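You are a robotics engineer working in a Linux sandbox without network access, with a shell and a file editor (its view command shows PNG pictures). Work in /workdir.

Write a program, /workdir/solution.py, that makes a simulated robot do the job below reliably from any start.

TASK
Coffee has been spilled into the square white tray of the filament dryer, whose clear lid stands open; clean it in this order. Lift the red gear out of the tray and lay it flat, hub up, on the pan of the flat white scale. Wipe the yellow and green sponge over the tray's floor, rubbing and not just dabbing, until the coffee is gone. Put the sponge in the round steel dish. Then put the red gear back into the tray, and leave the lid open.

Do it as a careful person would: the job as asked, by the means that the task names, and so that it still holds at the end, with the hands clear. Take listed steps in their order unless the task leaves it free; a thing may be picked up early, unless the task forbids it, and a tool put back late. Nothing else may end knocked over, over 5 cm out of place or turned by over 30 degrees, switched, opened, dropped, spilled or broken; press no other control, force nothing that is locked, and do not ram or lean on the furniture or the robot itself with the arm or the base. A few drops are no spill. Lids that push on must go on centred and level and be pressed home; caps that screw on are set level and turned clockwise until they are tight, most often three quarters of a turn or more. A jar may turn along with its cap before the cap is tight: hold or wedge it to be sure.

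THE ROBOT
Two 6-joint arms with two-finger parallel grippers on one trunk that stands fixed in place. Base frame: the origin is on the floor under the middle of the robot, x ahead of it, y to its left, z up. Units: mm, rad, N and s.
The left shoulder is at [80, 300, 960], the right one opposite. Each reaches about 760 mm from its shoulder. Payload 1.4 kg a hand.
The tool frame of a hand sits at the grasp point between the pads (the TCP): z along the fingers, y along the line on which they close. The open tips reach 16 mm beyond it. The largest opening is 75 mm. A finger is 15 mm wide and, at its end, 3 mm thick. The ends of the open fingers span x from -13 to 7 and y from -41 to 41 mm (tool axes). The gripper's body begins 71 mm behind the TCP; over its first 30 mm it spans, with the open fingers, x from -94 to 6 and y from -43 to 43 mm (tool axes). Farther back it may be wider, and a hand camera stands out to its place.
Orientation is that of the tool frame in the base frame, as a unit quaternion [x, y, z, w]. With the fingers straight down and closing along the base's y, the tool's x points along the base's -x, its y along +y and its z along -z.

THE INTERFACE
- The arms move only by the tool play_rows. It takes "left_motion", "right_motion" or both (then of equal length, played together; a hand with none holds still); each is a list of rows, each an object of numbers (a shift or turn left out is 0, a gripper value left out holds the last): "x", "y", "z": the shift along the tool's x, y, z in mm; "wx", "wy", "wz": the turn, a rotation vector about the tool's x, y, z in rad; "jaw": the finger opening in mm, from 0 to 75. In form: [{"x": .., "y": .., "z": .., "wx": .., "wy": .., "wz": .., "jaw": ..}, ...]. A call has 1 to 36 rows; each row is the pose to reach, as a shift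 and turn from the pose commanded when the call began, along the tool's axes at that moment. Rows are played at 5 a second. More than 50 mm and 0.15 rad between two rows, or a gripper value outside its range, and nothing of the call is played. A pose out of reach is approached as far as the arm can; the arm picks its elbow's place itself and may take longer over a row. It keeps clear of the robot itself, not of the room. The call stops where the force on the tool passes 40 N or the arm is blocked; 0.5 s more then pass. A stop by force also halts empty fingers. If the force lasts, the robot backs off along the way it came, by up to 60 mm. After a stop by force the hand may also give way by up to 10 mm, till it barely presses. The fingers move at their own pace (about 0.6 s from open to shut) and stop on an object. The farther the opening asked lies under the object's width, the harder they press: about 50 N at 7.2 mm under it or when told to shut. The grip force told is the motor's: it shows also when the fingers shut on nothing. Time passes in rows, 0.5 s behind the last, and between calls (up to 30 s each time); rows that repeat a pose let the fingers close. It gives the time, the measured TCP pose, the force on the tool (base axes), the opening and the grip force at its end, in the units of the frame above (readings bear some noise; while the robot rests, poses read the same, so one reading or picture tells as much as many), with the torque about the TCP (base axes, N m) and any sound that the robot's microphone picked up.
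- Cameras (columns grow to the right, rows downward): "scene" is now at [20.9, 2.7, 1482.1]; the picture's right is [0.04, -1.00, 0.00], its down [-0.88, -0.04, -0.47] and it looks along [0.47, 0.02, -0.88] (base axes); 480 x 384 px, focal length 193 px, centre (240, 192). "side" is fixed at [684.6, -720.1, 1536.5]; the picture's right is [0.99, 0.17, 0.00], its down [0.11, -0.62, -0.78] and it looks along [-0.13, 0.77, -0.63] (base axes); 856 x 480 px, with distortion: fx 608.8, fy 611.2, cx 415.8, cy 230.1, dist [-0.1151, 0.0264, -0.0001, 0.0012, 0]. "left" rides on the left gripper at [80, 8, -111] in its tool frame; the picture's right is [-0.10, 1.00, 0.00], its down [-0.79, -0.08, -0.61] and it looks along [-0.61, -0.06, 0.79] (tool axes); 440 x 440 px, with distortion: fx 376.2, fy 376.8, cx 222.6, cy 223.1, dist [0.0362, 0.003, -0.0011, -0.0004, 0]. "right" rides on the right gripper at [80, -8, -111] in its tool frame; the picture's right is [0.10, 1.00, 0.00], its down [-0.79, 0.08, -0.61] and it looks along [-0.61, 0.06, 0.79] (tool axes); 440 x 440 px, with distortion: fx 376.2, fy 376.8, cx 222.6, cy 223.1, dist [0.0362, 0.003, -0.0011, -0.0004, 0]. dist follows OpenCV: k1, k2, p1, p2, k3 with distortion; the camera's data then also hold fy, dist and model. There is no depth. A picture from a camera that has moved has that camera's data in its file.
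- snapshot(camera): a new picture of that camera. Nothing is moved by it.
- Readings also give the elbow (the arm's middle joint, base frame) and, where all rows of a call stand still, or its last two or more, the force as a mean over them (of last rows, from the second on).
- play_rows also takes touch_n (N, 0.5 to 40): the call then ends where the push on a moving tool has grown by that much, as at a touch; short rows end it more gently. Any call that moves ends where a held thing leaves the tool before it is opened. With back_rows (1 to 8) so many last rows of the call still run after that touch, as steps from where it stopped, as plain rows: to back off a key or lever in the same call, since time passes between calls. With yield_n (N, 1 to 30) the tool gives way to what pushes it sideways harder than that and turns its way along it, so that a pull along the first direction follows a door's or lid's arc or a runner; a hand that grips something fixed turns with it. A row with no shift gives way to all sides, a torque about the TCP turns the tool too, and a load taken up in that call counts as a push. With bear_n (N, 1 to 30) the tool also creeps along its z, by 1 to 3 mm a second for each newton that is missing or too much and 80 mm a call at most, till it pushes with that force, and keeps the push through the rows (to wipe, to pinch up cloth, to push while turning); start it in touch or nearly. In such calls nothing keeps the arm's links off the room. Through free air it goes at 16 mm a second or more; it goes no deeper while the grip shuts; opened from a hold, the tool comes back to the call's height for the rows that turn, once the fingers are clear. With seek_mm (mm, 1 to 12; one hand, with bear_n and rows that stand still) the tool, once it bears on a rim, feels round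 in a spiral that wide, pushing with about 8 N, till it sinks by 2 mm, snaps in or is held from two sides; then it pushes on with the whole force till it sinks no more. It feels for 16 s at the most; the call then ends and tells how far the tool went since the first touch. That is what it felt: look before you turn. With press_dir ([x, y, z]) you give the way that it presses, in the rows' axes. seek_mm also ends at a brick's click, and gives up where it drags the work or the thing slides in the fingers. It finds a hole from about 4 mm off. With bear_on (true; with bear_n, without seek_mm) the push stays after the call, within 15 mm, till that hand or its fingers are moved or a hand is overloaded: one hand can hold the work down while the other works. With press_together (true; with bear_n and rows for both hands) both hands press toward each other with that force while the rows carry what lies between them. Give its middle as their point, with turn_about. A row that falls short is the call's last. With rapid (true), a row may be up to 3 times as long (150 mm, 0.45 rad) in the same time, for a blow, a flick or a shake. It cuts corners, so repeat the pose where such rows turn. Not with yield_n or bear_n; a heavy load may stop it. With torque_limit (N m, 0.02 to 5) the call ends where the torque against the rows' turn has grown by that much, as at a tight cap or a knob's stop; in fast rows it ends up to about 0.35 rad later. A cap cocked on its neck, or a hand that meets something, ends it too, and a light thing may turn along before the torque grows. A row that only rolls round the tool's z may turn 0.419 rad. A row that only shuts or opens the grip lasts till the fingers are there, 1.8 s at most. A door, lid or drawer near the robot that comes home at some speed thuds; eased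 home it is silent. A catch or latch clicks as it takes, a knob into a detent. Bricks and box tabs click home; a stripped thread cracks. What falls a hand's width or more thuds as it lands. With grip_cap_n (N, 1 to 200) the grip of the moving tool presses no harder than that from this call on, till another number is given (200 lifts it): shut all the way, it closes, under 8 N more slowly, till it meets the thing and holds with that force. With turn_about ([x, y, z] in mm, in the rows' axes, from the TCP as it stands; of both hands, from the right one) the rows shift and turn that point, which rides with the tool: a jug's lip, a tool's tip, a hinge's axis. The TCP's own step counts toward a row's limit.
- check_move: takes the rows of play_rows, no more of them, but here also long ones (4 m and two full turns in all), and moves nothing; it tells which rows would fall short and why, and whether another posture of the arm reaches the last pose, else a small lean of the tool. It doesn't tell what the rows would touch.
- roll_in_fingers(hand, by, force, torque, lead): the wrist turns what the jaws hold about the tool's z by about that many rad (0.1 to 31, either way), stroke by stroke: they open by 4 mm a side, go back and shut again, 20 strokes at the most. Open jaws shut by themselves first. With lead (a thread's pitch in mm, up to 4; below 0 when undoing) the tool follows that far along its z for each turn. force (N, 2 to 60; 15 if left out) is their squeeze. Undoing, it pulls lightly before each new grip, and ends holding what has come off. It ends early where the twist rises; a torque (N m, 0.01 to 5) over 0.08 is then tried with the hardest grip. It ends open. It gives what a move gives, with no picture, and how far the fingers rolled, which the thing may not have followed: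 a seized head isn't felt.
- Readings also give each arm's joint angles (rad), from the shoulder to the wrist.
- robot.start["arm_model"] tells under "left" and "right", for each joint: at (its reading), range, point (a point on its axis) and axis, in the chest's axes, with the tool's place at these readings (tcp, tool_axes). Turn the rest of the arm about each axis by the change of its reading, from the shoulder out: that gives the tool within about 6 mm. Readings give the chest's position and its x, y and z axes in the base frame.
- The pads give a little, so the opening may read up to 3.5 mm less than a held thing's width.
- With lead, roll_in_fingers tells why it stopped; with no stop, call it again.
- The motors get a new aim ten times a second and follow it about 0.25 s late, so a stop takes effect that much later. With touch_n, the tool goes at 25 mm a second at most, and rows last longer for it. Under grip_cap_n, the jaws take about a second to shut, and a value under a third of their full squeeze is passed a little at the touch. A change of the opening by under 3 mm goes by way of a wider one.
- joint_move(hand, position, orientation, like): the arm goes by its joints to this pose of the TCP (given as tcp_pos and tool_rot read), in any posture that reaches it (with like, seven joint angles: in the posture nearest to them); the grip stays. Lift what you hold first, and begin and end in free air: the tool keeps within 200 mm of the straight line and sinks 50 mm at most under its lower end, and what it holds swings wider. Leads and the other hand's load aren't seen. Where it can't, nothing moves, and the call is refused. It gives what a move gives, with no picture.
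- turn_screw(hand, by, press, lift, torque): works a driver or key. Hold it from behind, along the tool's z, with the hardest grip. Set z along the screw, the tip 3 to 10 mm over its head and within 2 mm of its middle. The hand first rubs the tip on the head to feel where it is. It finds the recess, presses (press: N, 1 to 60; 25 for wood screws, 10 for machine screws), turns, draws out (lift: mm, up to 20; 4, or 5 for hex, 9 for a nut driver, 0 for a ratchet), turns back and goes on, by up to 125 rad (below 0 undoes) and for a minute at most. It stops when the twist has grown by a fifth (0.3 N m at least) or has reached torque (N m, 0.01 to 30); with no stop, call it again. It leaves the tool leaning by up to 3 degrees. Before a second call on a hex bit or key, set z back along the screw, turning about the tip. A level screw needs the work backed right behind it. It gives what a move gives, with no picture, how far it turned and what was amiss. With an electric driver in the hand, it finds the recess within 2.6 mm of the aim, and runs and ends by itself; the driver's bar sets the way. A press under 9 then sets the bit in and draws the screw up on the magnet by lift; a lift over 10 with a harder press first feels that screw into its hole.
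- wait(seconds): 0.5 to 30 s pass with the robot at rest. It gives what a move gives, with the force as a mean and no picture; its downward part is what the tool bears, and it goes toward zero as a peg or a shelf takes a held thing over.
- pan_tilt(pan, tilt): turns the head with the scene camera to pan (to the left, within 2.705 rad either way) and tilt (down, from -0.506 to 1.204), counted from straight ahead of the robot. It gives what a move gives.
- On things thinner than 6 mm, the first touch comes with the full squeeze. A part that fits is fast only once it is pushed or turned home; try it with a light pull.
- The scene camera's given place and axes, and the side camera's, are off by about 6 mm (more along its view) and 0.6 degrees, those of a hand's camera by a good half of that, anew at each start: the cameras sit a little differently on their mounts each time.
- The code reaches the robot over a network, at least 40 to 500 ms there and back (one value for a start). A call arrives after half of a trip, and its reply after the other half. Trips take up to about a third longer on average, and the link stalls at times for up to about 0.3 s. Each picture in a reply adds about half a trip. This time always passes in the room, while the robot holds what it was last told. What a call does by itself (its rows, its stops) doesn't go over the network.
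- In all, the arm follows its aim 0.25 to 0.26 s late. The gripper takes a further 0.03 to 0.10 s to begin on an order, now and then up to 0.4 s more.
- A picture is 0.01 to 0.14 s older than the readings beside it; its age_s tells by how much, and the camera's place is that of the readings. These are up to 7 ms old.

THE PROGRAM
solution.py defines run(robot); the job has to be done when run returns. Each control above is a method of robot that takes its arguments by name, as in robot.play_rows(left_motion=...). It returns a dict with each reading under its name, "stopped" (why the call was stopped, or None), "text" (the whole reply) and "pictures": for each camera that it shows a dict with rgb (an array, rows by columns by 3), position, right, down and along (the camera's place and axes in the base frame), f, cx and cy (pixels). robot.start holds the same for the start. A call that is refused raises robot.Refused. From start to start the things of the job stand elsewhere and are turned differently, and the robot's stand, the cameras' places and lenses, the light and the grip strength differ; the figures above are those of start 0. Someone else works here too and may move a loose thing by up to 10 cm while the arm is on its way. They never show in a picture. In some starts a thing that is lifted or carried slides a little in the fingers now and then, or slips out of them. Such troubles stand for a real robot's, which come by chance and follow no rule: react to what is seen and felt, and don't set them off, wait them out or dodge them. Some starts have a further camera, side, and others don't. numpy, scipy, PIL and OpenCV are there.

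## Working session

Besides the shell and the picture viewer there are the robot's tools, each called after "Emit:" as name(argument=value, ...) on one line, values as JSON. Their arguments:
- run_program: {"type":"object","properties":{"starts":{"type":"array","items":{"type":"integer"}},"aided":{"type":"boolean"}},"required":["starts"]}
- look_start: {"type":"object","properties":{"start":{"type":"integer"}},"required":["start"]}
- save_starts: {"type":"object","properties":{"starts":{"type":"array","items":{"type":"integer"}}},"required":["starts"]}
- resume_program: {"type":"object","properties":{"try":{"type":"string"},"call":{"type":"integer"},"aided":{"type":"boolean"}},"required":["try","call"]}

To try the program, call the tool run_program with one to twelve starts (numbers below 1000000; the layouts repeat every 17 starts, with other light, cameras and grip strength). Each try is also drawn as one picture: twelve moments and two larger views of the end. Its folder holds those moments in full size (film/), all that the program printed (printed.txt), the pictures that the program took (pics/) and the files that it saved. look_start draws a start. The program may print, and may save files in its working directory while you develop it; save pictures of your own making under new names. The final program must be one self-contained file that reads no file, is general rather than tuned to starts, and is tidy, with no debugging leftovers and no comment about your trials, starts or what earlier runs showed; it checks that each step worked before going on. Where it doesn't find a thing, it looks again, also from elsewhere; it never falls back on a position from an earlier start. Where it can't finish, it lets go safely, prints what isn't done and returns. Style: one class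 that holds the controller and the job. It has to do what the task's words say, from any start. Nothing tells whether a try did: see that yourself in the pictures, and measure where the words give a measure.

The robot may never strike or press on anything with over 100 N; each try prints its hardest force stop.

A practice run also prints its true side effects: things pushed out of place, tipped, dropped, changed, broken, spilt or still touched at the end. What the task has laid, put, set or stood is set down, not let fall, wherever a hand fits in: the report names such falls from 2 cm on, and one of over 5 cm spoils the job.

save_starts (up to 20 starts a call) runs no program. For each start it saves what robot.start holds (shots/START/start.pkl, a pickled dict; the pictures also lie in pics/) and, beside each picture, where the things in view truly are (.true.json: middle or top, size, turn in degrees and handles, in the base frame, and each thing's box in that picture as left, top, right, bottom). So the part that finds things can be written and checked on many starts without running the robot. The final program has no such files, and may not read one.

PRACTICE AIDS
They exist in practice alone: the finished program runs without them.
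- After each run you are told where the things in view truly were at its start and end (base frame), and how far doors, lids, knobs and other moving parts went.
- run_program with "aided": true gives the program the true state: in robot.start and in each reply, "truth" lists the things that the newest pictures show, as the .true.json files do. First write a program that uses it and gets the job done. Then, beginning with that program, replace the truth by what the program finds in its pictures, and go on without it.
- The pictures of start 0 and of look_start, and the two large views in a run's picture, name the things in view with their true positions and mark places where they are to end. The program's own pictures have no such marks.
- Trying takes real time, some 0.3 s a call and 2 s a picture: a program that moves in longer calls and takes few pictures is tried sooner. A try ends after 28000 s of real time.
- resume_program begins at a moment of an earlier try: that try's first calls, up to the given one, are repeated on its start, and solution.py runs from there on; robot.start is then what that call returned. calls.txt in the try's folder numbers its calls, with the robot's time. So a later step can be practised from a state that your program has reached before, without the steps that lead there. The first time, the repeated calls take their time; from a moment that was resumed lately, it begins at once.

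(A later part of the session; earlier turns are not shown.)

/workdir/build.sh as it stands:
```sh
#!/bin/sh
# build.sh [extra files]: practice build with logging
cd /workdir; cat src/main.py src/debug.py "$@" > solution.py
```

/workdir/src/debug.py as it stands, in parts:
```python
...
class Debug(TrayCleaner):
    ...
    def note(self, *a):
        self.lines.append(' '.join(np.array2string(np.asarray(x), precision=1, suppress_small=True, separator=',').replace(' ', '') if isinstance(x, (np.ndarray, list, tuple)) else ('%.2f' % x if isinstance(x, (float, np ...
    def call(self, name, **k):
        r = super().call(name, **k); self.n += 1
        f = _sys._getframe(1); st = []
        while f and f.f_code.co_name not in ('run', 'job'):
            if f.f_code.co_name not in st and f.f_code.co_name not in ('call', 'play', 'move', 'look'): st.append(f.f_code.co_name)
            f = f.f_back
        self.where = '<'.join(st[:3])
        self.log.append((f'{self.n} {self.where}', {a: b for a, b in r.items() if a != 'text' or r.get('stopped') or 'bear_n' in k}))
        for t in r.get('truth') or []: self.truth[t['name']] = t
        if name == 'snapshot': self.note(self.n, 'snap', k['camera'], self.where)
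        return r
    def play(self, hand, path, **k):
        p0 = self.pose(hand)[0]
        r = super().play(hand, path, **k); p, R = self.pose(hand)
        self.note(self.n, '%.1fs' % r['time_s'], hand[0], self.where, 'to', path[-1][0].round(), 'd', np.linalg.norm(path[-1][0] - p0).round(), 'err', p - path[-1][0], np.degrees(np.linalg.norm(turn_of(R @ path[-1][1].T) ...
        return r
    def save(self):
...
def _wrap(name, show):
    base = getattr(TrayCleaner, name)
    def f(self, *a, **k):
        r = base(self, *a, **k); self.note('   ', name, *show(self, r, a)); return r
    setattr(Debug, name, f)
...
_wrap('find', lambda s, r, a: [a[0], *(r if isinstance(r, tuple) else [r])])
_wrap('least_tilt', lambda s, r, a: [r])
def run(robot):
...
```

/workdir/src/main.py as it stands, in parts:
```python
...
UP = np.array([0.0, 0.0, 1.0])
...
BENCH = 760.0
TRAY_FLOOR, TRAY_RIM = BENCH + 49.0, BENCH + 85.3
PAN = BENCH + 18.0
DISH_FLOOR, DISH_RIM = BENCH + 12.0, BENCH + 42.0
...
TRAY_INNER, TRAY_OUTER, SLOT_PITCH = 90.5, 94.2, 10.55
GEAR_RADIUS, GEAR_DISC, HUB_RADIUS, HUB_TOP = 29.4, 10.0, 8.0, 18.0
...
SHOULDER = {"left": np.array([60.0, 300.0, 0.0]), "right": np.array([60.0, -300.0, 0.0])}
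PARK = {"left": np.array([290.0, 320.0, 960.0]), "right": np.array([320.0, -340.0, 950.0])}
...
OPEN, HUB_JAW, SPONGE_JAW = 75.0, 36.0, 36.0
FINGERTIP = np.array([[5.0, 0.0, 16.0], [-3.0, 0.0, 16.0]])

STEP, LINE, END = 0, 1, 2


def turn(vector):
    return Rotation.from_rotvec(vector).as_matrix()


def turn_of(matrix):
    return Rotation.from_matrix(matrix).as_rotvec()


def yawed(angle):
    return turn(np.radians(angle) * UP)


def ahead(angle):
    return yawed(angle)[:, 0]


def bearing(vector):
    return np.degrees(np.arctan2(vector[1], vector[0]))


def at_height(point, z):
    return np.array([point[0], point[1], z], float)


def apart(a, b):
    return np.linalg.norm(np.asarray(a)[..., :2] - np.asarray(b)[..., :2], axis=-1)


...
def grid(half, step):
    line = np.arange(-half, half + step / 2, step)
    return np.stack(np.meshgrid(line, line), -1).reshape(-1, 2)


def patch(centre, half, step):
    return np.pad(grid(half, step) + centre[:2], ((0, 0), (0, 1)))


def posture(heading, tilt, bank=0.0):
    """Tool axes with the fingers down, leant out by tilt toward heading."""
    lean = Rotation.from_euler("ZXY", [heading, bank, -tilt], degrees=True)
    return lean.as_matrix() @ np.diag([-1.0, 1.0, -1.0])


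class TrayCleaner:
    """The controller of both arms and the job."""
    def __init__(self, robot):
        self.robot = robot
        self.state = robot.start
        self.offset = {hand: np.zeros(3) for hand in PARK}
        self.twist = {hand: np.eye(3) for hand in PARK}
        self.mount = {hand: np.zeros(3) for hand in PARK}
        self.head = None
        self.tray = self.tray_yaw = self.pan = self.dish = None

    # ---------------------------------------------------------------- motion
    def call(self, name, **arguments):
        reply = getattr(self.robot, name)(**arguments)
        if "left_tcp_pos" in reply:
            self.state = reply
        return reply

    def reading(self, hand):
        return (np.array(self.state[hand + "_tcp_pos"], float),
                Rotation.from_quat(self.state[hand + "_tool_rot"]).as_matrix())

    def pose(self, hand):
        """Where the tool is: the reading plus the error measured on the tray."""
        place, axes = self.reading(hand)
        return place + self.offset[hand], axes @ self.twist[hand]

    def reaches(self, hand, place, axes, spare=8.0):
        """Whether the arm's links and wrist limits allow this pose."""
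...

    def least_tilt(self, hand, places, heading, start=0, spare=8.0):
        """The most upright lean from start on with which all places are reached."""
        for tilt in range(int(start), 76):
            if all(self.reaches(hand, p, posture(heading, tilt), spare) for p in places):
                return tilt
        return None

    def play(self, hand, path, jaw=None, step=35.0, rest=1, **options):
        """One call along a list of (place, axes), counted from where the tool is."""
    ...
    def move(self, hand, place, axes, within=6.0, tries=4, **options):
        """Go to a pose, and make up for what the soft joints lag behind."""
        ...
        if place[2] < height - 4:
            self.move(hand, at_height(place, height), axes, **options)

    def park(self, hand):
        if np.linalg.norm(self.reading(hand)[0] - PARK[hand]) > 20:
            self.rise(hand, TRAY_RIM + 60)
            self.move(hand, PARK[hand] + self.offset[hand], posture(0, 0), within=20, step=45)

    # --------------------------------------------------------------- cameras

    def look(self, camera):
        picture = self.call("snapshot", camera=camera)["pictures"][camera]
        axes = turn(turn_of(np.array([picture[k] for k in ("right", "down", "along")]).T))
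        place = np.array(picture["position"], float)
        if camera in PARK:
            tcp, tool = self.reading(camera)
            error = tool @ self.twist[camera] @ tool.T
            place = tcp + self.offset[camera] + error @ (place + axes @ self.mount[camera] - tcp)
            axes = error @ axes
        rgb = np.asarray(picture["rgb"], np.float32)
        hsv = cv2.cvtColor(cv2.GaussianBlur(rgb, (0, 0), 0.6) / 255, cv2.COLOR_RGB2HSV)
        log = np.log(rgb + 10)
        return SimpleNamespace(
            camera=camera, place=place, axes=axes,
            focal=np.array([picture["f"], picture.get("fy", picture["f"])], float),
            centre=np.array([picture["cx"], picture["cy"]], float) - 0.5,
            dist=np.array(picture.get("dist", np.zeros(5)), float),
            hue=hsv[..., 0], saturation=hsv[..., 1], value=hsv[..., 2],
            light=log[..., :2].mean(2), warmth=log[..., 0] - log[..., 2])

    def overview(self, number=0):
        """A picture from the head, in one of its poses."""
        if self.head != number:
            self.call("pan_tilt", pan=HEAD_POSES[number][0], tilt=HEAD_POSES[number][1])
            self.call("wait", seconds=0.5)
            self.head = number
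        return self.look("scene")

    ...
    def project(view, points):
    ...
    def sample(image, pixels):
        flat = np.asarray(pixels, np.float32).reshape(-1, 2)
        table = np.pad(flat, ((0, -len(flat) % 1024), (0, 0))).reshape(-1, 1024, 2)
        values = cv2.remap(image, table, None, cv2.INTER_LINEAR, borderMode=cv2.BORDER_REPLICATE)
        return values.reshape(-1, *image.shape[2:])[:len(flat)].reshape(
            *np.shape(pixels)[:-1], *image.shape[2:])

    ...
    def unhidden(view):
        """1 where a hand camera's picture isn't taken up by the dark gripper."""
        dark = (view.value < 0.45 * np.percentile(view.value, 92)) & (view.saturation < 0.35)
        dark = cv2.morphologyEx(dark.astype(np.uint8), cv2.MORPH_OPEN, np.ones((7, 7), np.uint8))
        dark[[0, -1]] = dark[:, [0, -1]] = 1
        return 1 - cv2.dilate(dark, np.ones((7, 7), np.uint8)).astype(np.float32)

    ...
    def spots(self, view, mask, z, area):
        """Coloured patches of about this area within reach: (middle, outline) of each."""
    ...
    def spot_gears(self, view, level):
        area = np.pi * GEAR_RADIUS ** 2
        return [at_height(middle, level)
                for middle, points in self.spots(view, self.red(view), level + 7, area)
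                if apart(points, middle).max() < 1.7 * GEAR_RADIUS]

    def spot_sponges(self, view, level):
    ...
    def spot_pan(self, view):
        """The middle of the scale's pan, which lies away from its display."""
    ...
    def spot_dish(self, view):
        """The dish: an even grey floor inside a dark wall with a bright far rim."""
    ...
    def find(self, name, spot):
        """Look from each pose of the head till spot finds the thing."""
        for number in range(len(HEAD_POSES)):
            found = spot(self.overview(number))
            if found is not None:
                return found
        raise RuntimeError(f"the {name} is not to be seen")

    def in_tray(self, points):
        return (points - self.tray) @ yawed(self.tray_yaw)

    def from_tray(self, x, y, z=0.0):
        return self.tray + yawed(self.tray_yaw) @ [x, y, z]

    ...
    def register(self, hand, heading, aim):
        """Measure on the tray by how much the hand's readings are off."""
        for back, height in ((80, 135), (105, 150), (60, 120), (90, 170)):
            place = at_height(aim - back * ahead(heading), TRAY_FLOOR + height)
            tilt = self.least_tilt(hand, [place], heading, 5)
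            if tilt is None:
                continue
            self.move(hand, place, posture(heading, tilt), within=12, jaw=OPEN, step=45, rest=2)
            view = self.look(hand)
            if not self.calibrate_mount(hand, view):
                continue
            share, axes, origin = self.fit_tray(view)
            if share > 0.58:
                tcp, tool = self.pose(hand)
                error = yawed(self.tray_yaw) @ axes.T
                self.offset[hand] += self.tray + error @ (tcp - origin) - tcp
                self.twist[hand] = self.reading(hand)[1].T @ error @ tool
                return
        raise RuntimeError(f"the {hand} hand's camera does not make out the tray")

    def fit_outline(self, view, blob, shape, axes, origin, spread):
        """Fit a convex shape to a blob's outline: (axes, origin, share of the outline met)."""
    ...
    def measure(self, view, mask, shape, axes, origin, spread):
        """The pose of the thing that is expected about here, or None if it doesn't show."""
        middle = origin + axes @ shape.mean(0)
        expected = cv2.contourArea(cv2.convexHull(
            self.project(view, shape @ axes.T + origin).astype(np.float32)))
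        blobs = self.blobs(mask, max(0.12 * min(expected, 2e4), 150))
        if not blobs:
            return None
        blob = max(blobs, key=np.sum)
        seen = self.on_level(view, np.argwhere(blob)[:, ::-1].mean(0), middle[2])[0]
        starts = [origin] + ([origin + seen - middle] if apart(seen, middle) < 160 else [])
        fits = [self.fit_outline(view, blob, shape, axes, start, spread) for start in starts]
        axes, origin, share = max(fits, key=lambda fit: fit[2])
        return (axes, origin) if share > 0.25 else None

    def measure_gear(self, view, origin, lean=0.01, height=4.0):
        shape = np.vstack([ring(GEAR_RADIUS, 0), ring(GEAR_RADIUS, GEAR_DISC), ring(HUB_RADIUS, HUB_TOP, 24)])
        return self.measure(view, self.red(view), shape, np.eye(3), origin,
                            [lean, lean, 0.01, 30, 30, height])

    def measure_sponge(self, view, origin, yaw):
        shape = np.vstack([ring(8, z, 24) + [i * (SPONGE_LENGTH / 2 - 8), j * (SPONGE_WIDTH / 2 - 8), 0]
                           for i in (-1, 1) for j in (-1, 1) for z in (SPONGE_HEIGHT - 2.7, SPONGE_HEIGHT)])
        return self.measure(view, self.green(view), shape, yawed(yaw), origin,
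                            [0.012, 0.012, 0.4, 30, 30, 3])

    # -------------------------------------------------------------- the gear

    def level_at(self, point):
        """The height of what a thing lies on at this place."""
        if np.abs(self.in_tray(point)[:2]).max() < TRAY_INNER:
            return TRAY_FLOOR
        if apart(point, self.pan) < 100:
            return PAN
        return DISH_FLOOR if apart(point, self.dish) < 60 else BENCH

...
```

View /workdir/v/a.png

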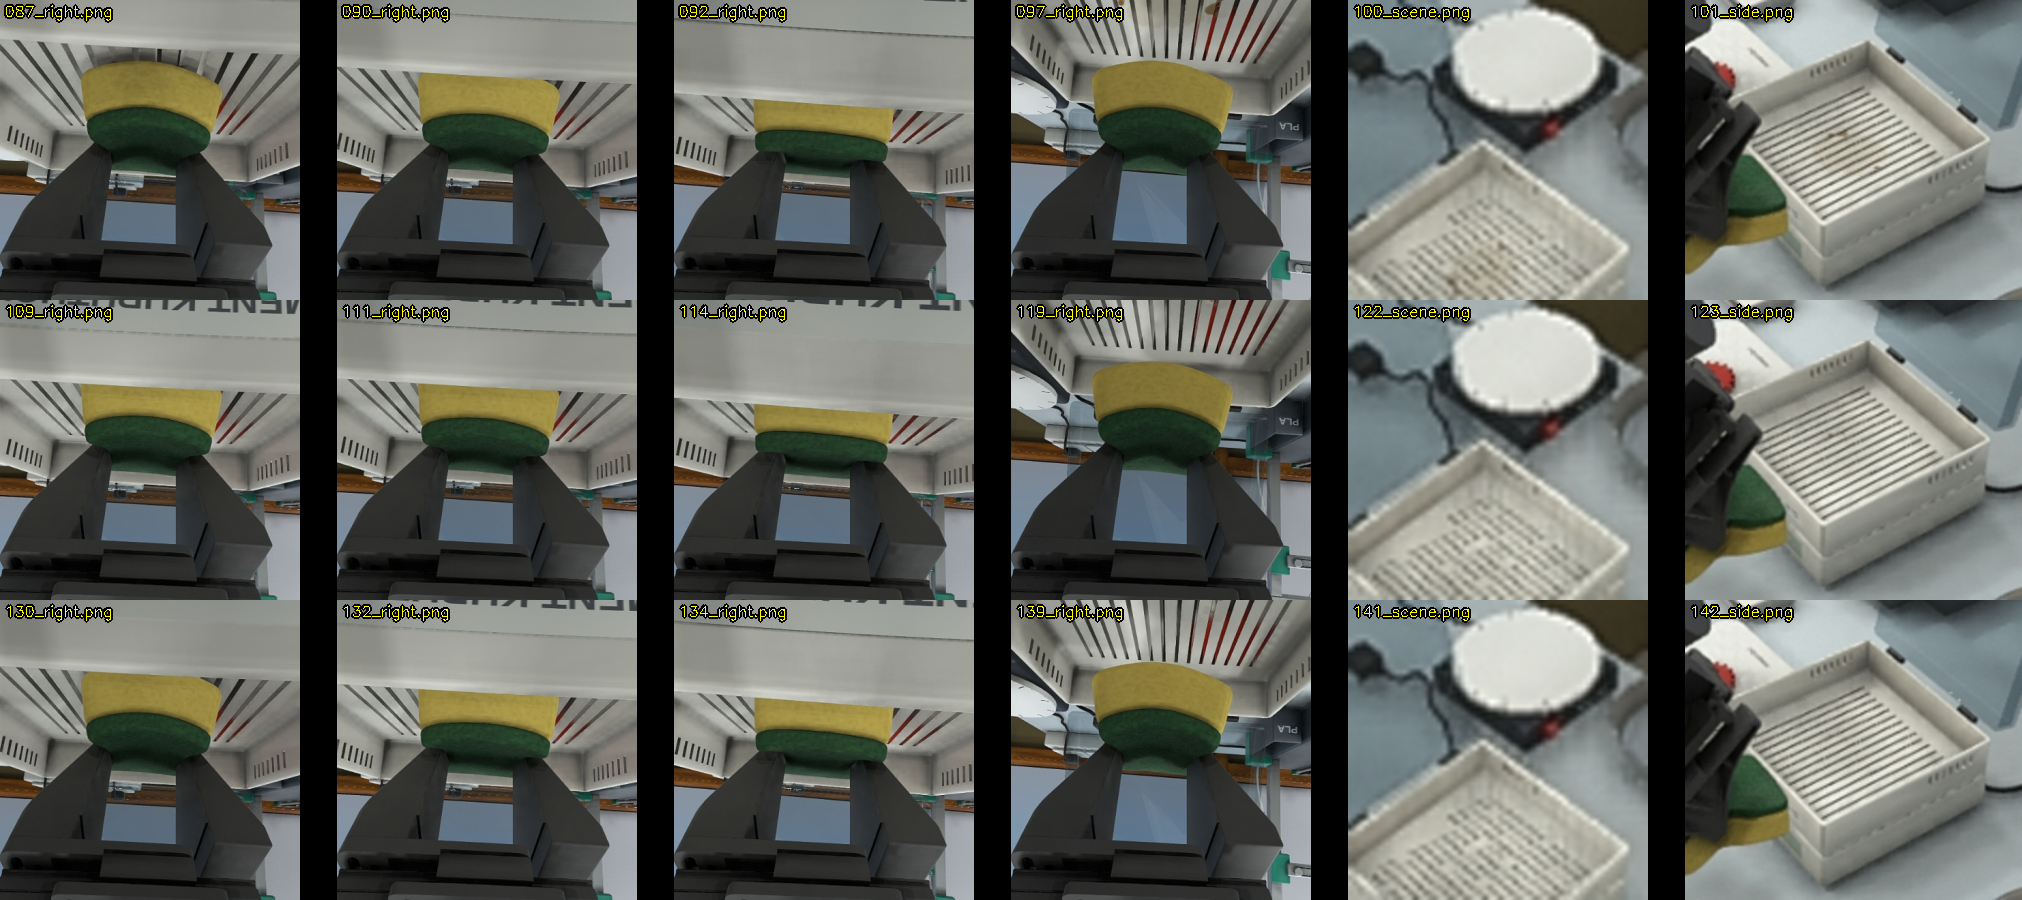

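```bash
cd /workdir; cat > src/e2.py <<'E'
def experiment(c):
    h='right';axes=posture(40,38);P=np.array([552,64,960.])
    c.move(h,P+[-100,-200,0],axes,within=30)
    for d in ([0,0,0],[0,0,-50],[0,0,-10],[0,0,10],[0,0,40],[-100,-200,0],[100,200,0],[0,0,-50],[4,-4,0],[-4,4,0]):
        P=P+d
        for it in range(2):
            c.play(h,[(P,axes)],step=25,rest=1 if it==0 else 0);o=[c.pose(h)[0]-P]
            for k in range(3):
                c.call('wait',seconds=.5);o.append(c.pose(h)[0]-P)
            c.lines.pop();c.note(d,it,*o)
E
./build.sh src/e2.py
```

```text
(no output)
```

Emit:
run_program(starts=[0], aided=true)

```text
start 0: the program ran to its end; ended at 112 s after 81 calls; force stops 0; side effects: none; picture: runs/006_start0/film.png
truly, at the start (base frame, mm): printed gear middle [566.0, 134.0, 818.0], turned -45.0 degrees; parts scale pan top [391.0, 186.0, 778.0], turned -45.0 degrees; sponge middle [573.0, -151.0, 776.0]; marble dish middle [770.0, -131.0, 781.0], turned 38.0 degrees; dryer chamber top [566.0, 71.0, 809.0], turned -45.0 degrees; printed bearing block middle [396.0, 382.0, 771.0], turned -45.0 degrees; parts scale middle [378.0, 173.0, 769.0], turned -45.0 degrees; print key middle [519.0, 413.0, 790.0], slid to -0.0 (shut 0.0, open 2.0); printer stop key middle [544.0, 388.0, 790.0], slid to -0.0 (shut 0.0, open 2.0); parts scale tare button middle [356.0, 74.0, 779.0], slid to -0.0 (shut 0.0, open 2.0); build plate middle [523.0, 523.0, 847.0], turned -45.0 degrees; bed carriage middle [523.0, 523.0, 836.0], slid to 0.0 (shut 0.0, open 130.0); filament dryer switch middle [447.0, 51.0, 785.0], turned to -12.0 degrees (shut -12.0, open 12.0); filament spool middle [251.0, 534.0, 782.0], turned -25.0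 degrees; filament dryer middle [566.0, 71.0, 802.0], turned -45.0 degrees; filament dryer lid middle [667.0, 172.0, 940.0], turned to 105.0 degrees (shut 0.0, open 105.0)
truly, at the end (base frame, mm): printed gear middle [566.0, 134.0, 818.0], turned -45.0 degrees; parts scale pan top [391.0, 186.0, 778.0], turned -45.0 degrees; sponge middle [573.0, -151.0, 776.0]; marble dish middle [770.0, -131.0, 781.0], turned 38.0 degrees; dryer chamber top [566.0, 71.0, 809.0], turned -45.0 degrees; filament dryer middle [566.0, 71.0, 802.0], turned -45.0 degrees; printed bearing block middle [396.0, 382.0, 771.0], turned -45.0 degrees; filament dryer switch middle [447.0, 51.0, 785.0], turned to -12.0 degrees (shut -12.0, open 12.0); filament dryer lid middle [667.0, 172.0, 940.0], turned to 105.0 degrees (shut 0.0, open 105.0); parts scale middle [378.0, 173.0, 769.0], turned -45.0 degrees; print key middle [519.0, 413.0, 790.0], slid to -0.0 (shut 0.0, open 2.0); printer stop key middle [544.0, 388.0, 790.0], slid to -0.0 (shut 0.0, open 2.0); parts scale tare button middle [356.0, 74.0, 779.0], slid to -0.0 (shut 0.0, open 2.0); build plate middle [523.0, 523.0, 847.0], turned -45.0 degrees; turntable switch middle [776.0, 5.0, 781.0], turned to -12.0 degrees (shut -12.0, open 12.0); bed carriage middle [523.0, 523.0, 836.0], slid to 0.0 (shut 0.0, open 130.0)
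truly, parts that move: print key slides from 0 (shut) to 2 (open) mm: -0 at the start, -0 to -0 on the way, -0 at the end; printer stop key slides from 0 (shut) to 2 (open) mm: -0 at the start, -0 to -0 on the way, -0 at the end; parts scale tare button slides from 0 (shut) to 2 (open) mm: -0 at the start, -0 to -0 on the way, -0 at the end; bed carriage slides from 0 (shut) to 130 (open) mm: 0 at the start, 0 to 0 on the way, 0 at the end; filament dryer switch turns from -12 (shut) to 12 (open) degrees: -12 at the start, -12 to -12 on the way, -12 at the end; filament dryer lid turns from 0 (shut) to 105 (open) degrees: 105 at the start, 105 to 105 on the way, 105 at the end; turntable switch turns from -12 (shut) to 12 (open) degrees: -12 at the start, -12 to -12 on the way, -12 at the end
```

```bash
cd /workdir; cat runs/006_start0/log.txt | cut -c1-200; python - <<'E'
import pickle
for t,r in pickle.load(open('runs/005_start0/log.pkl','rb'))[:8]:
    if r.get('stopped'): print(r['stopped'])
    if 'text' in r: print([l for l in r['text'].split('\n') if not l.startswith(('left','right','chest','head','time'))])
E
```

```text
1 2.6s r experiment to [452.,-136.,960.] d 192.00 err [-0.7,-1.9,-4.4] 1.20 F [2.5,0.5,0.3] jaw 75.20 0.10 
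[0,0,0] 0 [-6.4,-8.1,11.1] [-5.3,-7.,15.7] [-5.4,-7.,15.5] [-5.4,-6.9,15.4]
[0,0,0] 1 [-6.5,-7.1,-3.7] [-6.6,-7.1,-4.1] [-6.7,-7.,-4.] [-6.7,-7.,-4.]
[0,0,-50] 0 [-0.8,-2.1,0.9] [-0.8,-2.,1.1] [-0.7,-2.,1.3] [-0.7,-1.9,1.4]
[0,0,-50] 1 [3.6,1.5,4.7] [2.7,1.5,3.7] [2.6,1.6,3.8] [2.6,1.6,3.8]
[0,0,-10] 0 [0.5,0.4,0.3] [0.5,0.4,0.2] [0.4,0.4,0.2] [0.3,0.4,0.1]
[0,0,-10] 1 [-0.6,-0.4,-2.3] [-0.5,-0.3,-2.1] [-0.5,-0.3,-2.] [-0.5,-0.2,-1.9]
[0,0,10] 0 [-0.4,0.3,-0.9] [-0.3,0.2,-0.7] [-0.3,0.2,-0.7] [-0.3,0.2,-0.6]
[0,0,10] 1 [0.4,-0.8,-0.9] [-0.1,-0.1,-0.6] [-0.1,-0.1,-0.5] [0.,-0.1,-0.4]
[0,0,40] 0 [1.,0.9,0.5] [-0.5,0.4,-3.7] [-0.5,0.4,-3.8] [-0.6,0.4,-3.9]
[0,0,40] 1 [-1.5,-0.3,1.5] [-1.8,-0.5,3.5] [-1.8,-0.4,3.5] [-1.8,-0.4,3.5]
[-100,-200,0] 0 [-3.3,-0.3,-8.2] [-3.3,-0.4,-8.2] [-3.4,-0.4,-8.3] [-3.4,-0.4,-8.3]
[-100,-200,0] 1 [-2.5,-0.9,-5.1] [-2.5,-0.9,-5.2] [-2.4,-0.9,-5.1] [-2.4,-0.9,-5.]
[100,200,0] 0 [0.1,-8.2,10.7] [-1.1,-8.7,7.5] [-1.2,-8.6,7.5] [-1.2,-8.6,7.5]
[100,200,0] 1 [-1.2,-7.4,0.4] [-1.4,-7.2,-0.1] [-1.5,-7.1,0.] [-1.5,-7.1,0.1]
[0,0,-50] 0 [0.7,2.6,12.3] [0.7,2.6,12.2] [0.7,2.7,12.2] [0.7,2.7,12.1]
[0,0,-50] 1 [0.1,1.6,6.2] [0.1,1.5,5.9] [0.,1.5,5.7] [0.,1.7,5.3]
[4,-4,0] 0 [-3.,2.,-1.6] [-2.9,2.,-1.7] [-2.8,1.9,-1.8] [-2.8,1.8,-1.8]
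[4,-4,0] 1 [1.1,-1.4,-4.4] [1.2,-1.5,-4.4] [1.2,-1.5,-4.5] [1.2,-1.6,-4.5]
[-4,4,0] 0 [1.3,-3.6,-2.5] [1.3,-3.5,-2.4] [1.3,-3.4,-2.3] [1.3,-3.3,-2.2]
[-4,4,0] 1 [0.1,-0.7,-3.7] [0.1,-0.6,-3.5] [0.1,-0.5,-3.4] [0.1,-0.5,-3.3]
[]
stopped in row 2 (right hand): the force on the tool changed by as much as was asked; the commanded pose now lies on the row's line, as far along as the tool got
["stopped in row 2 (right hand): the force on the tool changed by as much as was asked; the commanded pose now lies on the row's line, as far along as the tool got"]
[]
[]
```

```bash
cd /workdir; python - <<'E'
s=open('src/main.py').read()
s=s[:s.index("\n    # -------------------------------------------------------------- the gear")]
s=s.replace('''FINGERTIP = np.array([[5.0, 0.0, 16.0], [-3.0, 0.0, 16.0]])
''','''FINGERTIP = np.array([[5.0, 0.0, 16.0], [-3.0, 0.0, 16.0]])
# Points on the hand in the tool's axes; a finger's are counted from its pad.
FINGER = np.vstack([np.linspace([5, 2, 16], [6, 11, -35], 6), np.linspace([6, 11, -35], [6, 24, -60], 4),
                    np.linspace([-3, 2, 16], [-45, 5, -35], 6), np.linspace([-45, 5, -35], [-70, 24, -60], 4)])
BODY = np.array([[x, y, z] for x in (-94, -44, 6) for y in (-43, 0, 43) for z in (-71, -101, -140)]
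                + [[x, y, z] for x in (30, 55, 77, 105) for y in (-22, 22) for z in (-107, -135)], float)
TRAVEL = TRAY_RIM + 45.0
ATTEMPTS = 7
''')
s=s.replace('''        self.tray = self.tray_yaw = self.pan = self.dish = None
''','''        self.held = {hand: None for hand in PARK}
        self.tray = self.tray_yaw = self.pan = self.dish = self.gear = self.sponge = None
''')
a=s.index("    def least_tilt(");b=s.index("    # --------------------------------------------------------------- cameras")
s=s[:a]+'''    def least_tilt(self, hand, places, heading, start=0):
        """The most upright lean from start on with which all places are reached."""
        return next((tilt for tilt in range(start, 72)
                     if all(self.reaches(hand, p, posture(heading, tilt)) for p in places)), 72)

    def clearance(self, place, axes, jaw):
        """The least gap between the hand and the dryer, its lid, the dish or the bench."""
        finger = FINGER + [0, jaw / 2, 0]
        points = np.vstack([finger, finger * [1, -1, 1], BODY]) @ axes.T + place
        x, y = self.in_tray(points)[:, :2].T
        z = points[:, 2]
        outside = np.hypot(np.maximum(abs(x) - TRAY_OUTER, 0), np.maximum(abs(y) - TRAY_OUTER, 0))
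        inside = np.maximum(TRAY_INNER - np.maximum(abs(x), abs(y)), 0)
        walls = np.hypot(outside + inside, np.maximum(z - TRAY_RIM, 0))
        lid = np.hypot(np.maximum(98 + 0.27 * np.maximum(z - TRAY_RIM, 0) - y, 0),
                       np.maximum(abs(x) - TRAY_OUTER, 0))
        dish = np.hypot(np.maximum(abs(apart(points, self.dish) - 71) - 4, 0), np.maximum(z - DISH_RIM, 0))
        return min(walls.min(), lid.min(), dish.min(), z[-len(BODY):].min() - BENCH)

    def best_pose(self, hand, options, jaw):
        """Of (cost, place, axes, ...) the cheapest that is in reach with room for the hand."""
        best, least = None, np.inf
        for option in sorted(options, key=lambda option: option[0]):
            cost, place, axes = option[:3]
            if cost >= least:
                break
            if all(self.reaches(hand, at_height(place, z), axes, 5) for z in (place[2], TRAVEL)):
                gap = self.clearance(place, axes, jaw)
                cost += 3 * max(9 - gap, 0)
                if gap > 2 and cost < least:
                    best, least = option, cost
        return best

    def play(self, hand, path, jaw=None, step=35.0, **options):
        """One call along a list of (place, axes), counted from where the tool is."""
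        origin, start = self.pose(hand)
        frame = self.reading(hand)[1]
        rows, last = [], np.zeros(6)
        for place, axes in path:
            goal = np.r_[(place - origin) @ frame, turn_of(axes @ start.T) @ frame]
            change = goal - last
            count = max(np.linalg.norm(change[:3]) / step, np.linalg.norm(change[3:]) / 0.13, 1)
            count = int(np.ceil(count))
            shares = np.arange(1, count + 1) / count
            if len(path) == 1:
                shares = np.r_[0.3 / count, (np.arange(1, count) + 0.05) / count, 1 - 0.25 / count, 1]
            rows += [last + share * change for share in shares]
            last = goal
        rows = [dict(zip(("x", "y", "z", "wx", "wy", "wz"), map(float, row))) for row in rows + [last]]
        if jaw is not None:
            rows[0]["jaw"] = float(jaw)
        return not self.call("play_rows", **{hand + "_motion": rows}, **options)["stopped"]

    def move(self, hand, place, axes, within=(8, 8, 8), tries=5, **options):
        """Go to a pose, making up for the soft joints' lag till it is met within (ahead, aside, up)."""
        level = yawed(bearing(axes[:, 1]) - 90)
        for _ in range(tries):
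            if not self.play(hand, [(place, axes)], **options):
                return False
            if np.all(np.abs((self.pose(hand)[0] - place) @ level) < within):
                break
        return True

    def touch_down(self, hand, place, axes, lowest):
        """Sink at this place in small steps till the tool stops following."""
        lag = 0.0
        for _ in range(9):
            height = self.pose(hand)[0][2]
            if height < lowest + 1.5 or lag > 13:
                break
            aim = max(height - 8, lowest - 1)
            if not self.play(hand, [(at_height(place, aim), axes)], step=8):
                return False
            lag = max(lag + self.pose(hand)[0][2] - aim - 1, 0)
        return True

    def grip(self, hand, jaw, **options):
        self.call("play_rows", **{hand + "_motion": [{"jaw": float(jaw)}] * 3}, **options)
        return self.state[hand + "_opening"]

    def rise(self, hand, height, axes=None):
        place, now = self.pose(hand)
        if place[2] > height - 6:
            return True
        return self.move(hand, at_height(place, height), now if axes is None else axes,
                         within=(30, 30, 7), step=20)

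    def park(self, hand):
        if np.linalg.norm(self.reading(hand)[0] - PARK[hand]) > 30:
            self.rise(hand, TRAVEL)
            self.move(hand, PARK[hand] + self.offset[hand], posture(0, 0), within=(17, 17, 17), step=45)

'''+s[b:]
s=s.replace('''            if tilt is None:
                continue
            self.move(hand, place, posture(heading, tilt), within=12, jaw=OPEN, step=45, rest=2)
''','''            self.move(hand, place, posture(heading, tilt), within=(15, 15, 15), jaw=OPEN, step=45)
''')
s=s.replace('''                self.twist[hand] = self.reading(hand)[1].T @ error @ tool
                return
''','''                self.twist[hand] = self.reading(hand)[1].T @ error @ tool
                view.place = self.tray + error @ (view.place - origin)
                view.axes = error @ view.axes
                return view
''')
s=s.replace('''        starts = [origin] + ([origin + seen - middle] if apart(seen, middle) < 160 else [])''','''        starts = [origin] + ([origin + seen - middle] if 12 < apart(seen, middle) < 160 else [])''')
s+='''
    def coffee(self, view):
        """The points of the tray's floor that are tinted brown, on a 2 mm grid."""
        points = patch(np.zeros(2), 80, 2) @ yawed(self.tray_yaw).T + self.tray
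        pixels = self.project(view, points)
        over = points + (view.place - points) * (TRAY_RIM - TRAY_FLOOR) / (view.place[2] - TRAY_FLOOR)
        shown = ((np.abs(self.in_tray(over))[:, :2].max(1) < TRAY_INNER - 3)
                 & (self.sample(self.unhidden(view), pixels) > 0.9))
        tint = self.sample(cv2.GaussianBlur(view.yellow, (0, 0), 1.5), pixels)
        return points[shown & (tint > np.median(tint[shown]) + 0.07)]

    # -------------------------------------------------------------- the gear

    def level_at(self, point):
        """The height of what a thing lies on at this place."""
        if np.abs(self.in_tray(point)[:2]).max() < TRAY_OUTER:
            return TRAY_FLOOR
        if apart(point, self.pan) < 105:
            return PAN
        return DISH_FLOOR if apart(point, self.dish) < 65 else BENCH

    def nearest(self, spots, near):
        """Of the spots on each level, the one that fits its level and lies nearest."""
        found = [spot for level in (TRAY_FLOOR, PAN, DISH_FLOOR, BENCH) for spot in spots(level)
                 if apart(spot[0], near) < 300]
        return min(found, default=None,
                   key=lambda spot: apart(spot[0], near) + 5 * abs(self.level_at(spot[0]) - spot[0][2]))

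    def find_gear(self):
        self.gear = self.find("gear", lambda view: self.nearest(
            lambda level: [(gear,) for gear in self.spot_gears(view, level)], self.gear))[0]

    def holds_gear(self):
        return 9 < self.state["left_opening"] < 21

    @staticmethod
    def over_hub(gear, axes):
        """The tool's place with the hub between its fingertips, and these on the disc."""
        return at_height(gear - axes @ [-1.0, 0.0, 7.0], gear[2] + GEAR_DISC - (FINGERTIP @ axes[2]).min())

    def gear_posture(self, goal):
        """A posture that suits both the gear's place and its goal."""
        options = []
        for swing in range(-45, 61, 15):
            for tilt in range(12, 52, 2):
                for bank in (0, 8):
                    axes = posture(self.tray_yaw + swing, tilt, bank)
                    if all(self.reaches("left", self.over_hub(at_height(goal, z), axes), axes)
                           for z in (goal[2], TRAY_RIM + 25)):
                        options.append((tilt + abs(swing) / 2 + bank, self.over_hub(self.gear, axes), axes))
        best = self.best_pose("left", options, HUB_JAW)
        if best is None:
            raise RuntimeError("the gear lies where the hand can't get at it")
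        return best[2]

    def take_gear(self, goal):
        """Pinch the gear's hub, steering by the hand's camera. False if that didn't work."""
        hand, axes, planned = "left", self.gear_posture(goal), self.gear
        self.rise(hand, TRAVEL)
        behind = self.gear - 20 * ahead(bearing(axes[:, 1]) - 90)
        if not self.move(hand, at_height(behind, TRAVEL), axes, jaw=HUB_JAW):
            return False
        heights = [22, 9]
        for _ in range(7):
            seen = self.measure_gear(self.look(hand), self.gear)
            if seen is None:
                return False
            self.gear = seen[1]
            if apart(self.gear, planned) > 20:
                return False
            place = self.over_hub(self.gear, axes)
            tool = self.pose(hand)[0]
            if heights:
                above = place + heights.pop(0) * UP
                if tool[2] > TRAY_RIM + 25 and self.gear[2] < TRAY_FLOOR - 15:
                    self.move(hand, at_height(above, TRAY_RIM + 15), axes)
                if not self.move(hand, above, axes, within=(2.0, 4, 4), step=15):
                    return False
                continue
            miss = np.abs((tool - place) @ yawed(bearing(axes[:, 1]) - 90))
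            if miss[0] > 3 or miss[1] > 6:
                if not self.move(hand, place + 6 * UP, axes, within=(1.8, 4, 4), step=15):
                    return False
            elif miss[2] < 2:
                self.grip(hand, 0, grip_cap_n=35)
                tool, axes = self.pose(hand)
                if self.holds_gear():
                    self.held[hand] = (self.gear - tool) @ axes
                return self.holds_gear()
            if not self.touch_down(hand, place, axes, place[2] - 0.5):
                return False
        return False

    def carry_gear(self, goal):
        """Lift the gear over the tray's rim and set it down. False if it was lost on the way."""
        hand = "left"
        axes = self.pose(hand)[1]
        below = axes @ self.held[hand]
        height = TRAY_RIM + 25 - below[2]
        if not (self.rise(hand, height, axes) and self.holds_gear()):
            return False
        place = goal() - below
        if not (self.move(hand, at_height(place, height), axes, step=30) and self.holds_gear()):
            return False
        place = goal() - below
        self.look(hand)
        if apart(place, self.pose(hand)[0]) > 12:
            self.move(hand, at_height(place, height), axes, step=30)
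        return (self.holds_gear() and self.move(hand, place + 14 * UP, axes, within=(5, 5, 6), step=18)
                and self.touch_down(hand, place, axes, place[2] - 22) and self.holds_gear())

    def let_go(self, hand, jaw):
        """Open the fingers and draw them straight up."""
        if self.held[hand] is not None:
            tool, axes = self.pose(hand)
            setattr(self, "gear" if hand == "left" else "sponge", tool + axes @ self.held[hand])
        self.held[hand] = None
        self.grip(hand, jaw)
        self.rise(hand, TRAVEL)

    def put_gear(self, goal, near):
        """Bring the gear to the place that goal() tells, till it is seen to lie there."""
        for _ in range(ATTEMPTS):
            laid = self.take_gear(goal()) and self.carry_gear(goal)
            self.let_go("left", HUB_JAW)
            self.look("left")
            self.park("left")
            self.find_gear()
            if laid and apart(self.gear, goal()) < near:
                return
        raise RuntimeError("the gear would not come to its place")

    def on_pan(self):
        """The pan's middle, as the head sees it now."""
        pan = self.spot_pan(self.overview())
        if pan is not None and apart(pan, self.pan) < 140:
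            self.pan = pan
        return self.pan

    # ------------------------------------------------------------ the sponge

    def find_sponge(self):
        self.sponge, yaw = self.find("sponge", lambda view: self.nearest(
            lambda level: self.spot_sponges(view, level), self.sponge))
        return yaw

    def holds_sponge(self):
        return self.held["right"] is not None and self.state["right_grip_force"] > 2

    def wiping_tilt(self, back):
        heading = self.tray_yaw + 85
        places = [self.tray - back * ahead(heading) + 25 * side * ahead(heading + 90) + z * UP
                  for side in (-1, 1) for z in (20, 70)]
        return self.least_tilt("right", places, heading)

    def sponge_grasp(self, yaw):
        """Heading, lean and grip point (behind the middle) that also suit the tray and the dish."""
        radial = bearing(self.dish - SHOULDER["right"])
        over_dish = at_height(self.dish - 18 * ahead(radial), DISH_RIM)
        far = self.least_tilt("right", [over_dish], radial)
        back = np.interp(far, (50, 68), (8, 22))
        wanted = min(max(self.wiping_tilt(back), far - 6), 46)
        options = []
        for heading in (yaw, yaw + 180):
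            swing = abs((heading - radial + 180) % 360 - 180)
            for tilt in range(0, 48):
                for grip in (back, 0):
                    place = self.sponge - grip * ahead(heading) + 23 * UP
                    options.append((abs(tilt - wanted) + (back - grip) / 2 + swing / 10, place,
                                    posture(heading, tilt), heading, tilt, grip, swing))
        best = self.best_pose("right", [option for option in options if option[6] < 125], OPEN)
        if best is None:
            raise RuntimeError("the sponge lies where the hand can't get at it")
        return best[3:6]

    def take_sponge(self):
        """Pinch the sponge across its width, steering by the hand's camera."""
        hand = "right"
        heading, tilt, back = self.sponge_grasp(self.find_sponge())
        planned, yaw = self.sponge, heading
        self.rise(hand, TRAVEL)
        above = at_height(self.sponge - (back + 35) * ahead(heading), max(TRAVEL, self.sponge[2] + 100))
        if not self.move(hand, above, posture(heading, min(tilt, 32)), jaw=OPEN):
            return False
        heights = [50, 28]
        for _ in range(6):
            seen = self.measure_sponge(self.look(hand), self.sponge, heading)
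            if seen is None:
                return False
            self.sponge, heading = seen[1], bearing(seen[0][:, 0])
            if apart(self.sponge, planned) > 25 or abs((heading - yaw + 180) % 360 - 180) > 20:
                return False
            axes = posture(heading, tilt)
            place = self.sponge - back * ahead(heading) + 23 * UP
            aside = abs((self.pose(hand)[0] - place) @ ahead(heading + 90))
            if not heights and aside < 2:
                break
            height = heights.pop(0) if heights else 28
            if not self.move(hand, place + height * UP, axes, within=(6, 1.5, 4), step=18):
                return False
        for height, within in ((12, (6, 2, 5)), (0, (6, 3, 2.5))):
            if not self.move(hand, place + height * UP, axes, within=within, tries=3, step=12):
                return False
        self.look(hand)
        self.grip(hand, SPONGE_JAW)
        tool, axes = self.pose(hand)
        self.held[hand] = (self.sponge - tool) @ axes
        self.sponge_tilt, self.sponge_back = tilt, back
        return self.holds_sponge() and self.rise(hand, TRAY_RIM + 55) and self.holds_sponge()

    def with_sponge(self, action):
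        """Do something with the sponge in hand, picking it up anew whenever it gets lost."""
        for _ in range(ATTEMPTS):
            if (self.holds_sponge() or self.take_sponge()) and action():
                return
            if self.holds_sponge():
                self.rise("right", TRAY_RIM + 55)
            else:
                self.let_go("right", OPEN)
                self.park("right")
        raise RuntimeError("the sponge could not be handled")

    def carry_sponge(self, place, axes):
        """Take the sponge, clear of the tray's rim, to just over this pose."""
        hand, height = "right", TRAY_RIM + 55
        return (self.rise(hand, height) and self.move(hand, at_height(place, height), axes, (10, 10, 14), step=30)
                and self.holds_sponge())

    def rub(self, spot):
        """Press the sponge on the tray's floor and rub it to and fro over this spot."""
        hand, heading = "right", self.tray_yaw + 85
        axes = posture(heading, max(self.sponge_tilt, self.wiping_tilt(self.sponge_back)))
        x, y = self.in_tray(spot)[:2]
        middle = self.from_tray(np.clip(x, -22, 22), np.clip(y - 5, -20, 15))
        place = middle - self.sponge_back * ahead(heading) + 23 * UP
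        if not (self.carry_sponge(place, axes)
                and self.move(hand, place + 12 * UP, axes, within=(6, 6, 10), step=18)):
            return False
        press = dict(bear_n=5, press_dir=[float(v) for v in -self.reading(hand)[1][2]])
        self.call("play_rows", right_motion=[{"z": 0.0}] * 8, **press)
        if not self.holds_sponge():
            return False
        self.look(hand)
        for strokes in (((-22, -8), (22, -8), (-22, 0), (22, 0), (-22, 8), (22, 8), (0, 0)),
                        ((22, 0), (-22, 0), (-12, 10), (-12, -12), (12, -12), (12, 10), (0, 0))):
            tool, now = self.pose(hand)
            path = [(tool + yawed(self.tray_yaw) @ [x, y, 0], now) for x, y in strokes]
            if not (self.play(hand, path, step=14, **press) and self.holds_sponge()):
                return False
        self.look(hand)
        return self.rise(hand, TRAY_RIM + 55, axes) and self.holds_sponge()

    def inspect_tray(self):
        """The coffee that the left hand's camera sees on the tray's floor."""
        stain = self.coffee(self.register("left", self.tray_yaw, self.tray))
        self.park("left")
        return stain

    def wipe(self):
        stain = self.coffee(self.register("right", self.tray_yaw + 90, self.from_tray(0, -20)))
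        self.park("right")
        for _ in range(5):
            spot = stain.mean(0) if len(stain) else self.tray
            self.with_sponge(lambda: self.rub(spot) and self.carry_sponge(*self.dish_pose()))
            stain = self.inspect_tray()
            if len(stain) < 3:
                return
        raise RuntimeError("coffee is left in the tray")

    def dish_pose(self):
        """The pose that holds the sponge lowest and most central in the dish."""
        radial = bearing(self.dish - SHOULDER["right"])
        options = []
        for swing in range(-40, 41, 8):
            for tilt in range(self.sponge_tilt - 4, 74, 2):
                axes = posture(radial + swing, tilt)
                below = axes @ self.held["right"]
                lowest = BENCH + 7 - (BODY @ axes[2]).min()
                for short in (0, 5, 10, 15, 20, 25):
                    place = self.dish - below - short * ahead(radial)
                    gap = max(lowest - place[2], 0)
                    cost = gap + short + 0.3 * abs(tilt - self.sponge_tilt) + 0.1 * abs(swing)
                    options.append((cost, place + gap * UP, axes))
        best = self.best_pose("right", options, OPEN)
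        if best is None:
            raise RuntimeError("the dish stands out of reach")
        return best[1:3]

    def lower_into_dish(self):
        hand = "right"
        for _ in range(3):
            place, axes = self.dish_pose()
            if not self.carry_sponge(place, axes):
                return False
            before, dish = self.dish, self.spot_dish(self.overview())
            if dish is None or not 12 < apart(dish, before) < 140:
                break
            self.dish = dish
        lowest = max(place[2] - 8, BENCH + 7 - (BODY @ axes[2]).min())
        if not (self.move(hand, place + 18 * UP, axes, within=(4, 4, 8), step=18)
                and self.touch_down(hand, place, axes, lowest) and self.holds_sponge()):
            return False
        self.look(hand);self.look('scene')
        self.let_go(hand, OPEN)
        self.park(hand)
        self.find_sponge()
        return apart(self.sponge, self.dish) < 38

    # --------------------------------------------------------------- the job

    def survey(self):
        for hand in PARK:
            self.park(hand)
        self.tray, self.tray_yaw = self.find("tray", self.spot_tray)
        self.pan = self.find("scale", self.spot_pan)
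        self.dish = self.find("dish", self.spot_dish)
        self.gear, self.sponge = self.tray, (self.tray + self.dish) / 2
        self.find_gear()
        self.find_sponge()
        self.home = (self.gear + self.tray) / 2
        self.register("left", self.tray_yaw, self.home)

    def job(self):
        self.survey()
        self.put_gear(self.on_pan, 35)
        self.wipe()
        self.with_sponge(self.lower_into_dish)
        self.find_gear()
        self.put_gear(lambda: self.home, 35)


def run(robot):
    TrayCleaner(robot).job()
'''
s=s.replace("warmth=log[..., 0] - log[..., 2])","warmth=log[..., 0] - log[..., 2], yellow=log[..., 1] - log[..., 2])")
open('src/main.py','w').write(s)
d=open('src/debug.py').read()
d=d.replace("r = super().play(hand, path, **k); p, R = self.pose(hand)","ok = super().play(hand, path, **k); p, R = self.pose(hand); r = self.state").replace("r['stopped'] or '')\n        return r","r['stopped'] or '')\n        return ok")
d=d.replace("_wrap('least_tilt', lambda s, r, a: [r])","""_wrap('coffee', lambda s, r, a: [len(r), s.in_tray(r.mean(0)) if len(r) else ''])
_wrap('spot_pan', lambda s, r, a: [r])
_wrap('spot_dish', lambda s, r, a: [r])
_wrap('best_pose', lambda s, r, a: [None] if r is None else [r[0], r[1], 'head', bearing(r[2][:, 1]) - 90, 'tilt', np.degrees(np.arccos(-r[2][2, 2])), 'gap', s.clearance(r[1], r[2], a[2]), *r[3:]])""")
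d=d.replace("('call', 'play', 'move', 'look')","('call', 'play', 'move', 'look', 'f', '<lambda>', 'overview')").replace("st[:3]","st[:2]")
open('src/debug.py','w').write(d)
E
./build.sh; python -c "
import ast;ast.parse(open('/workdir/solution.py').read())"
```

```text
(no output)
```

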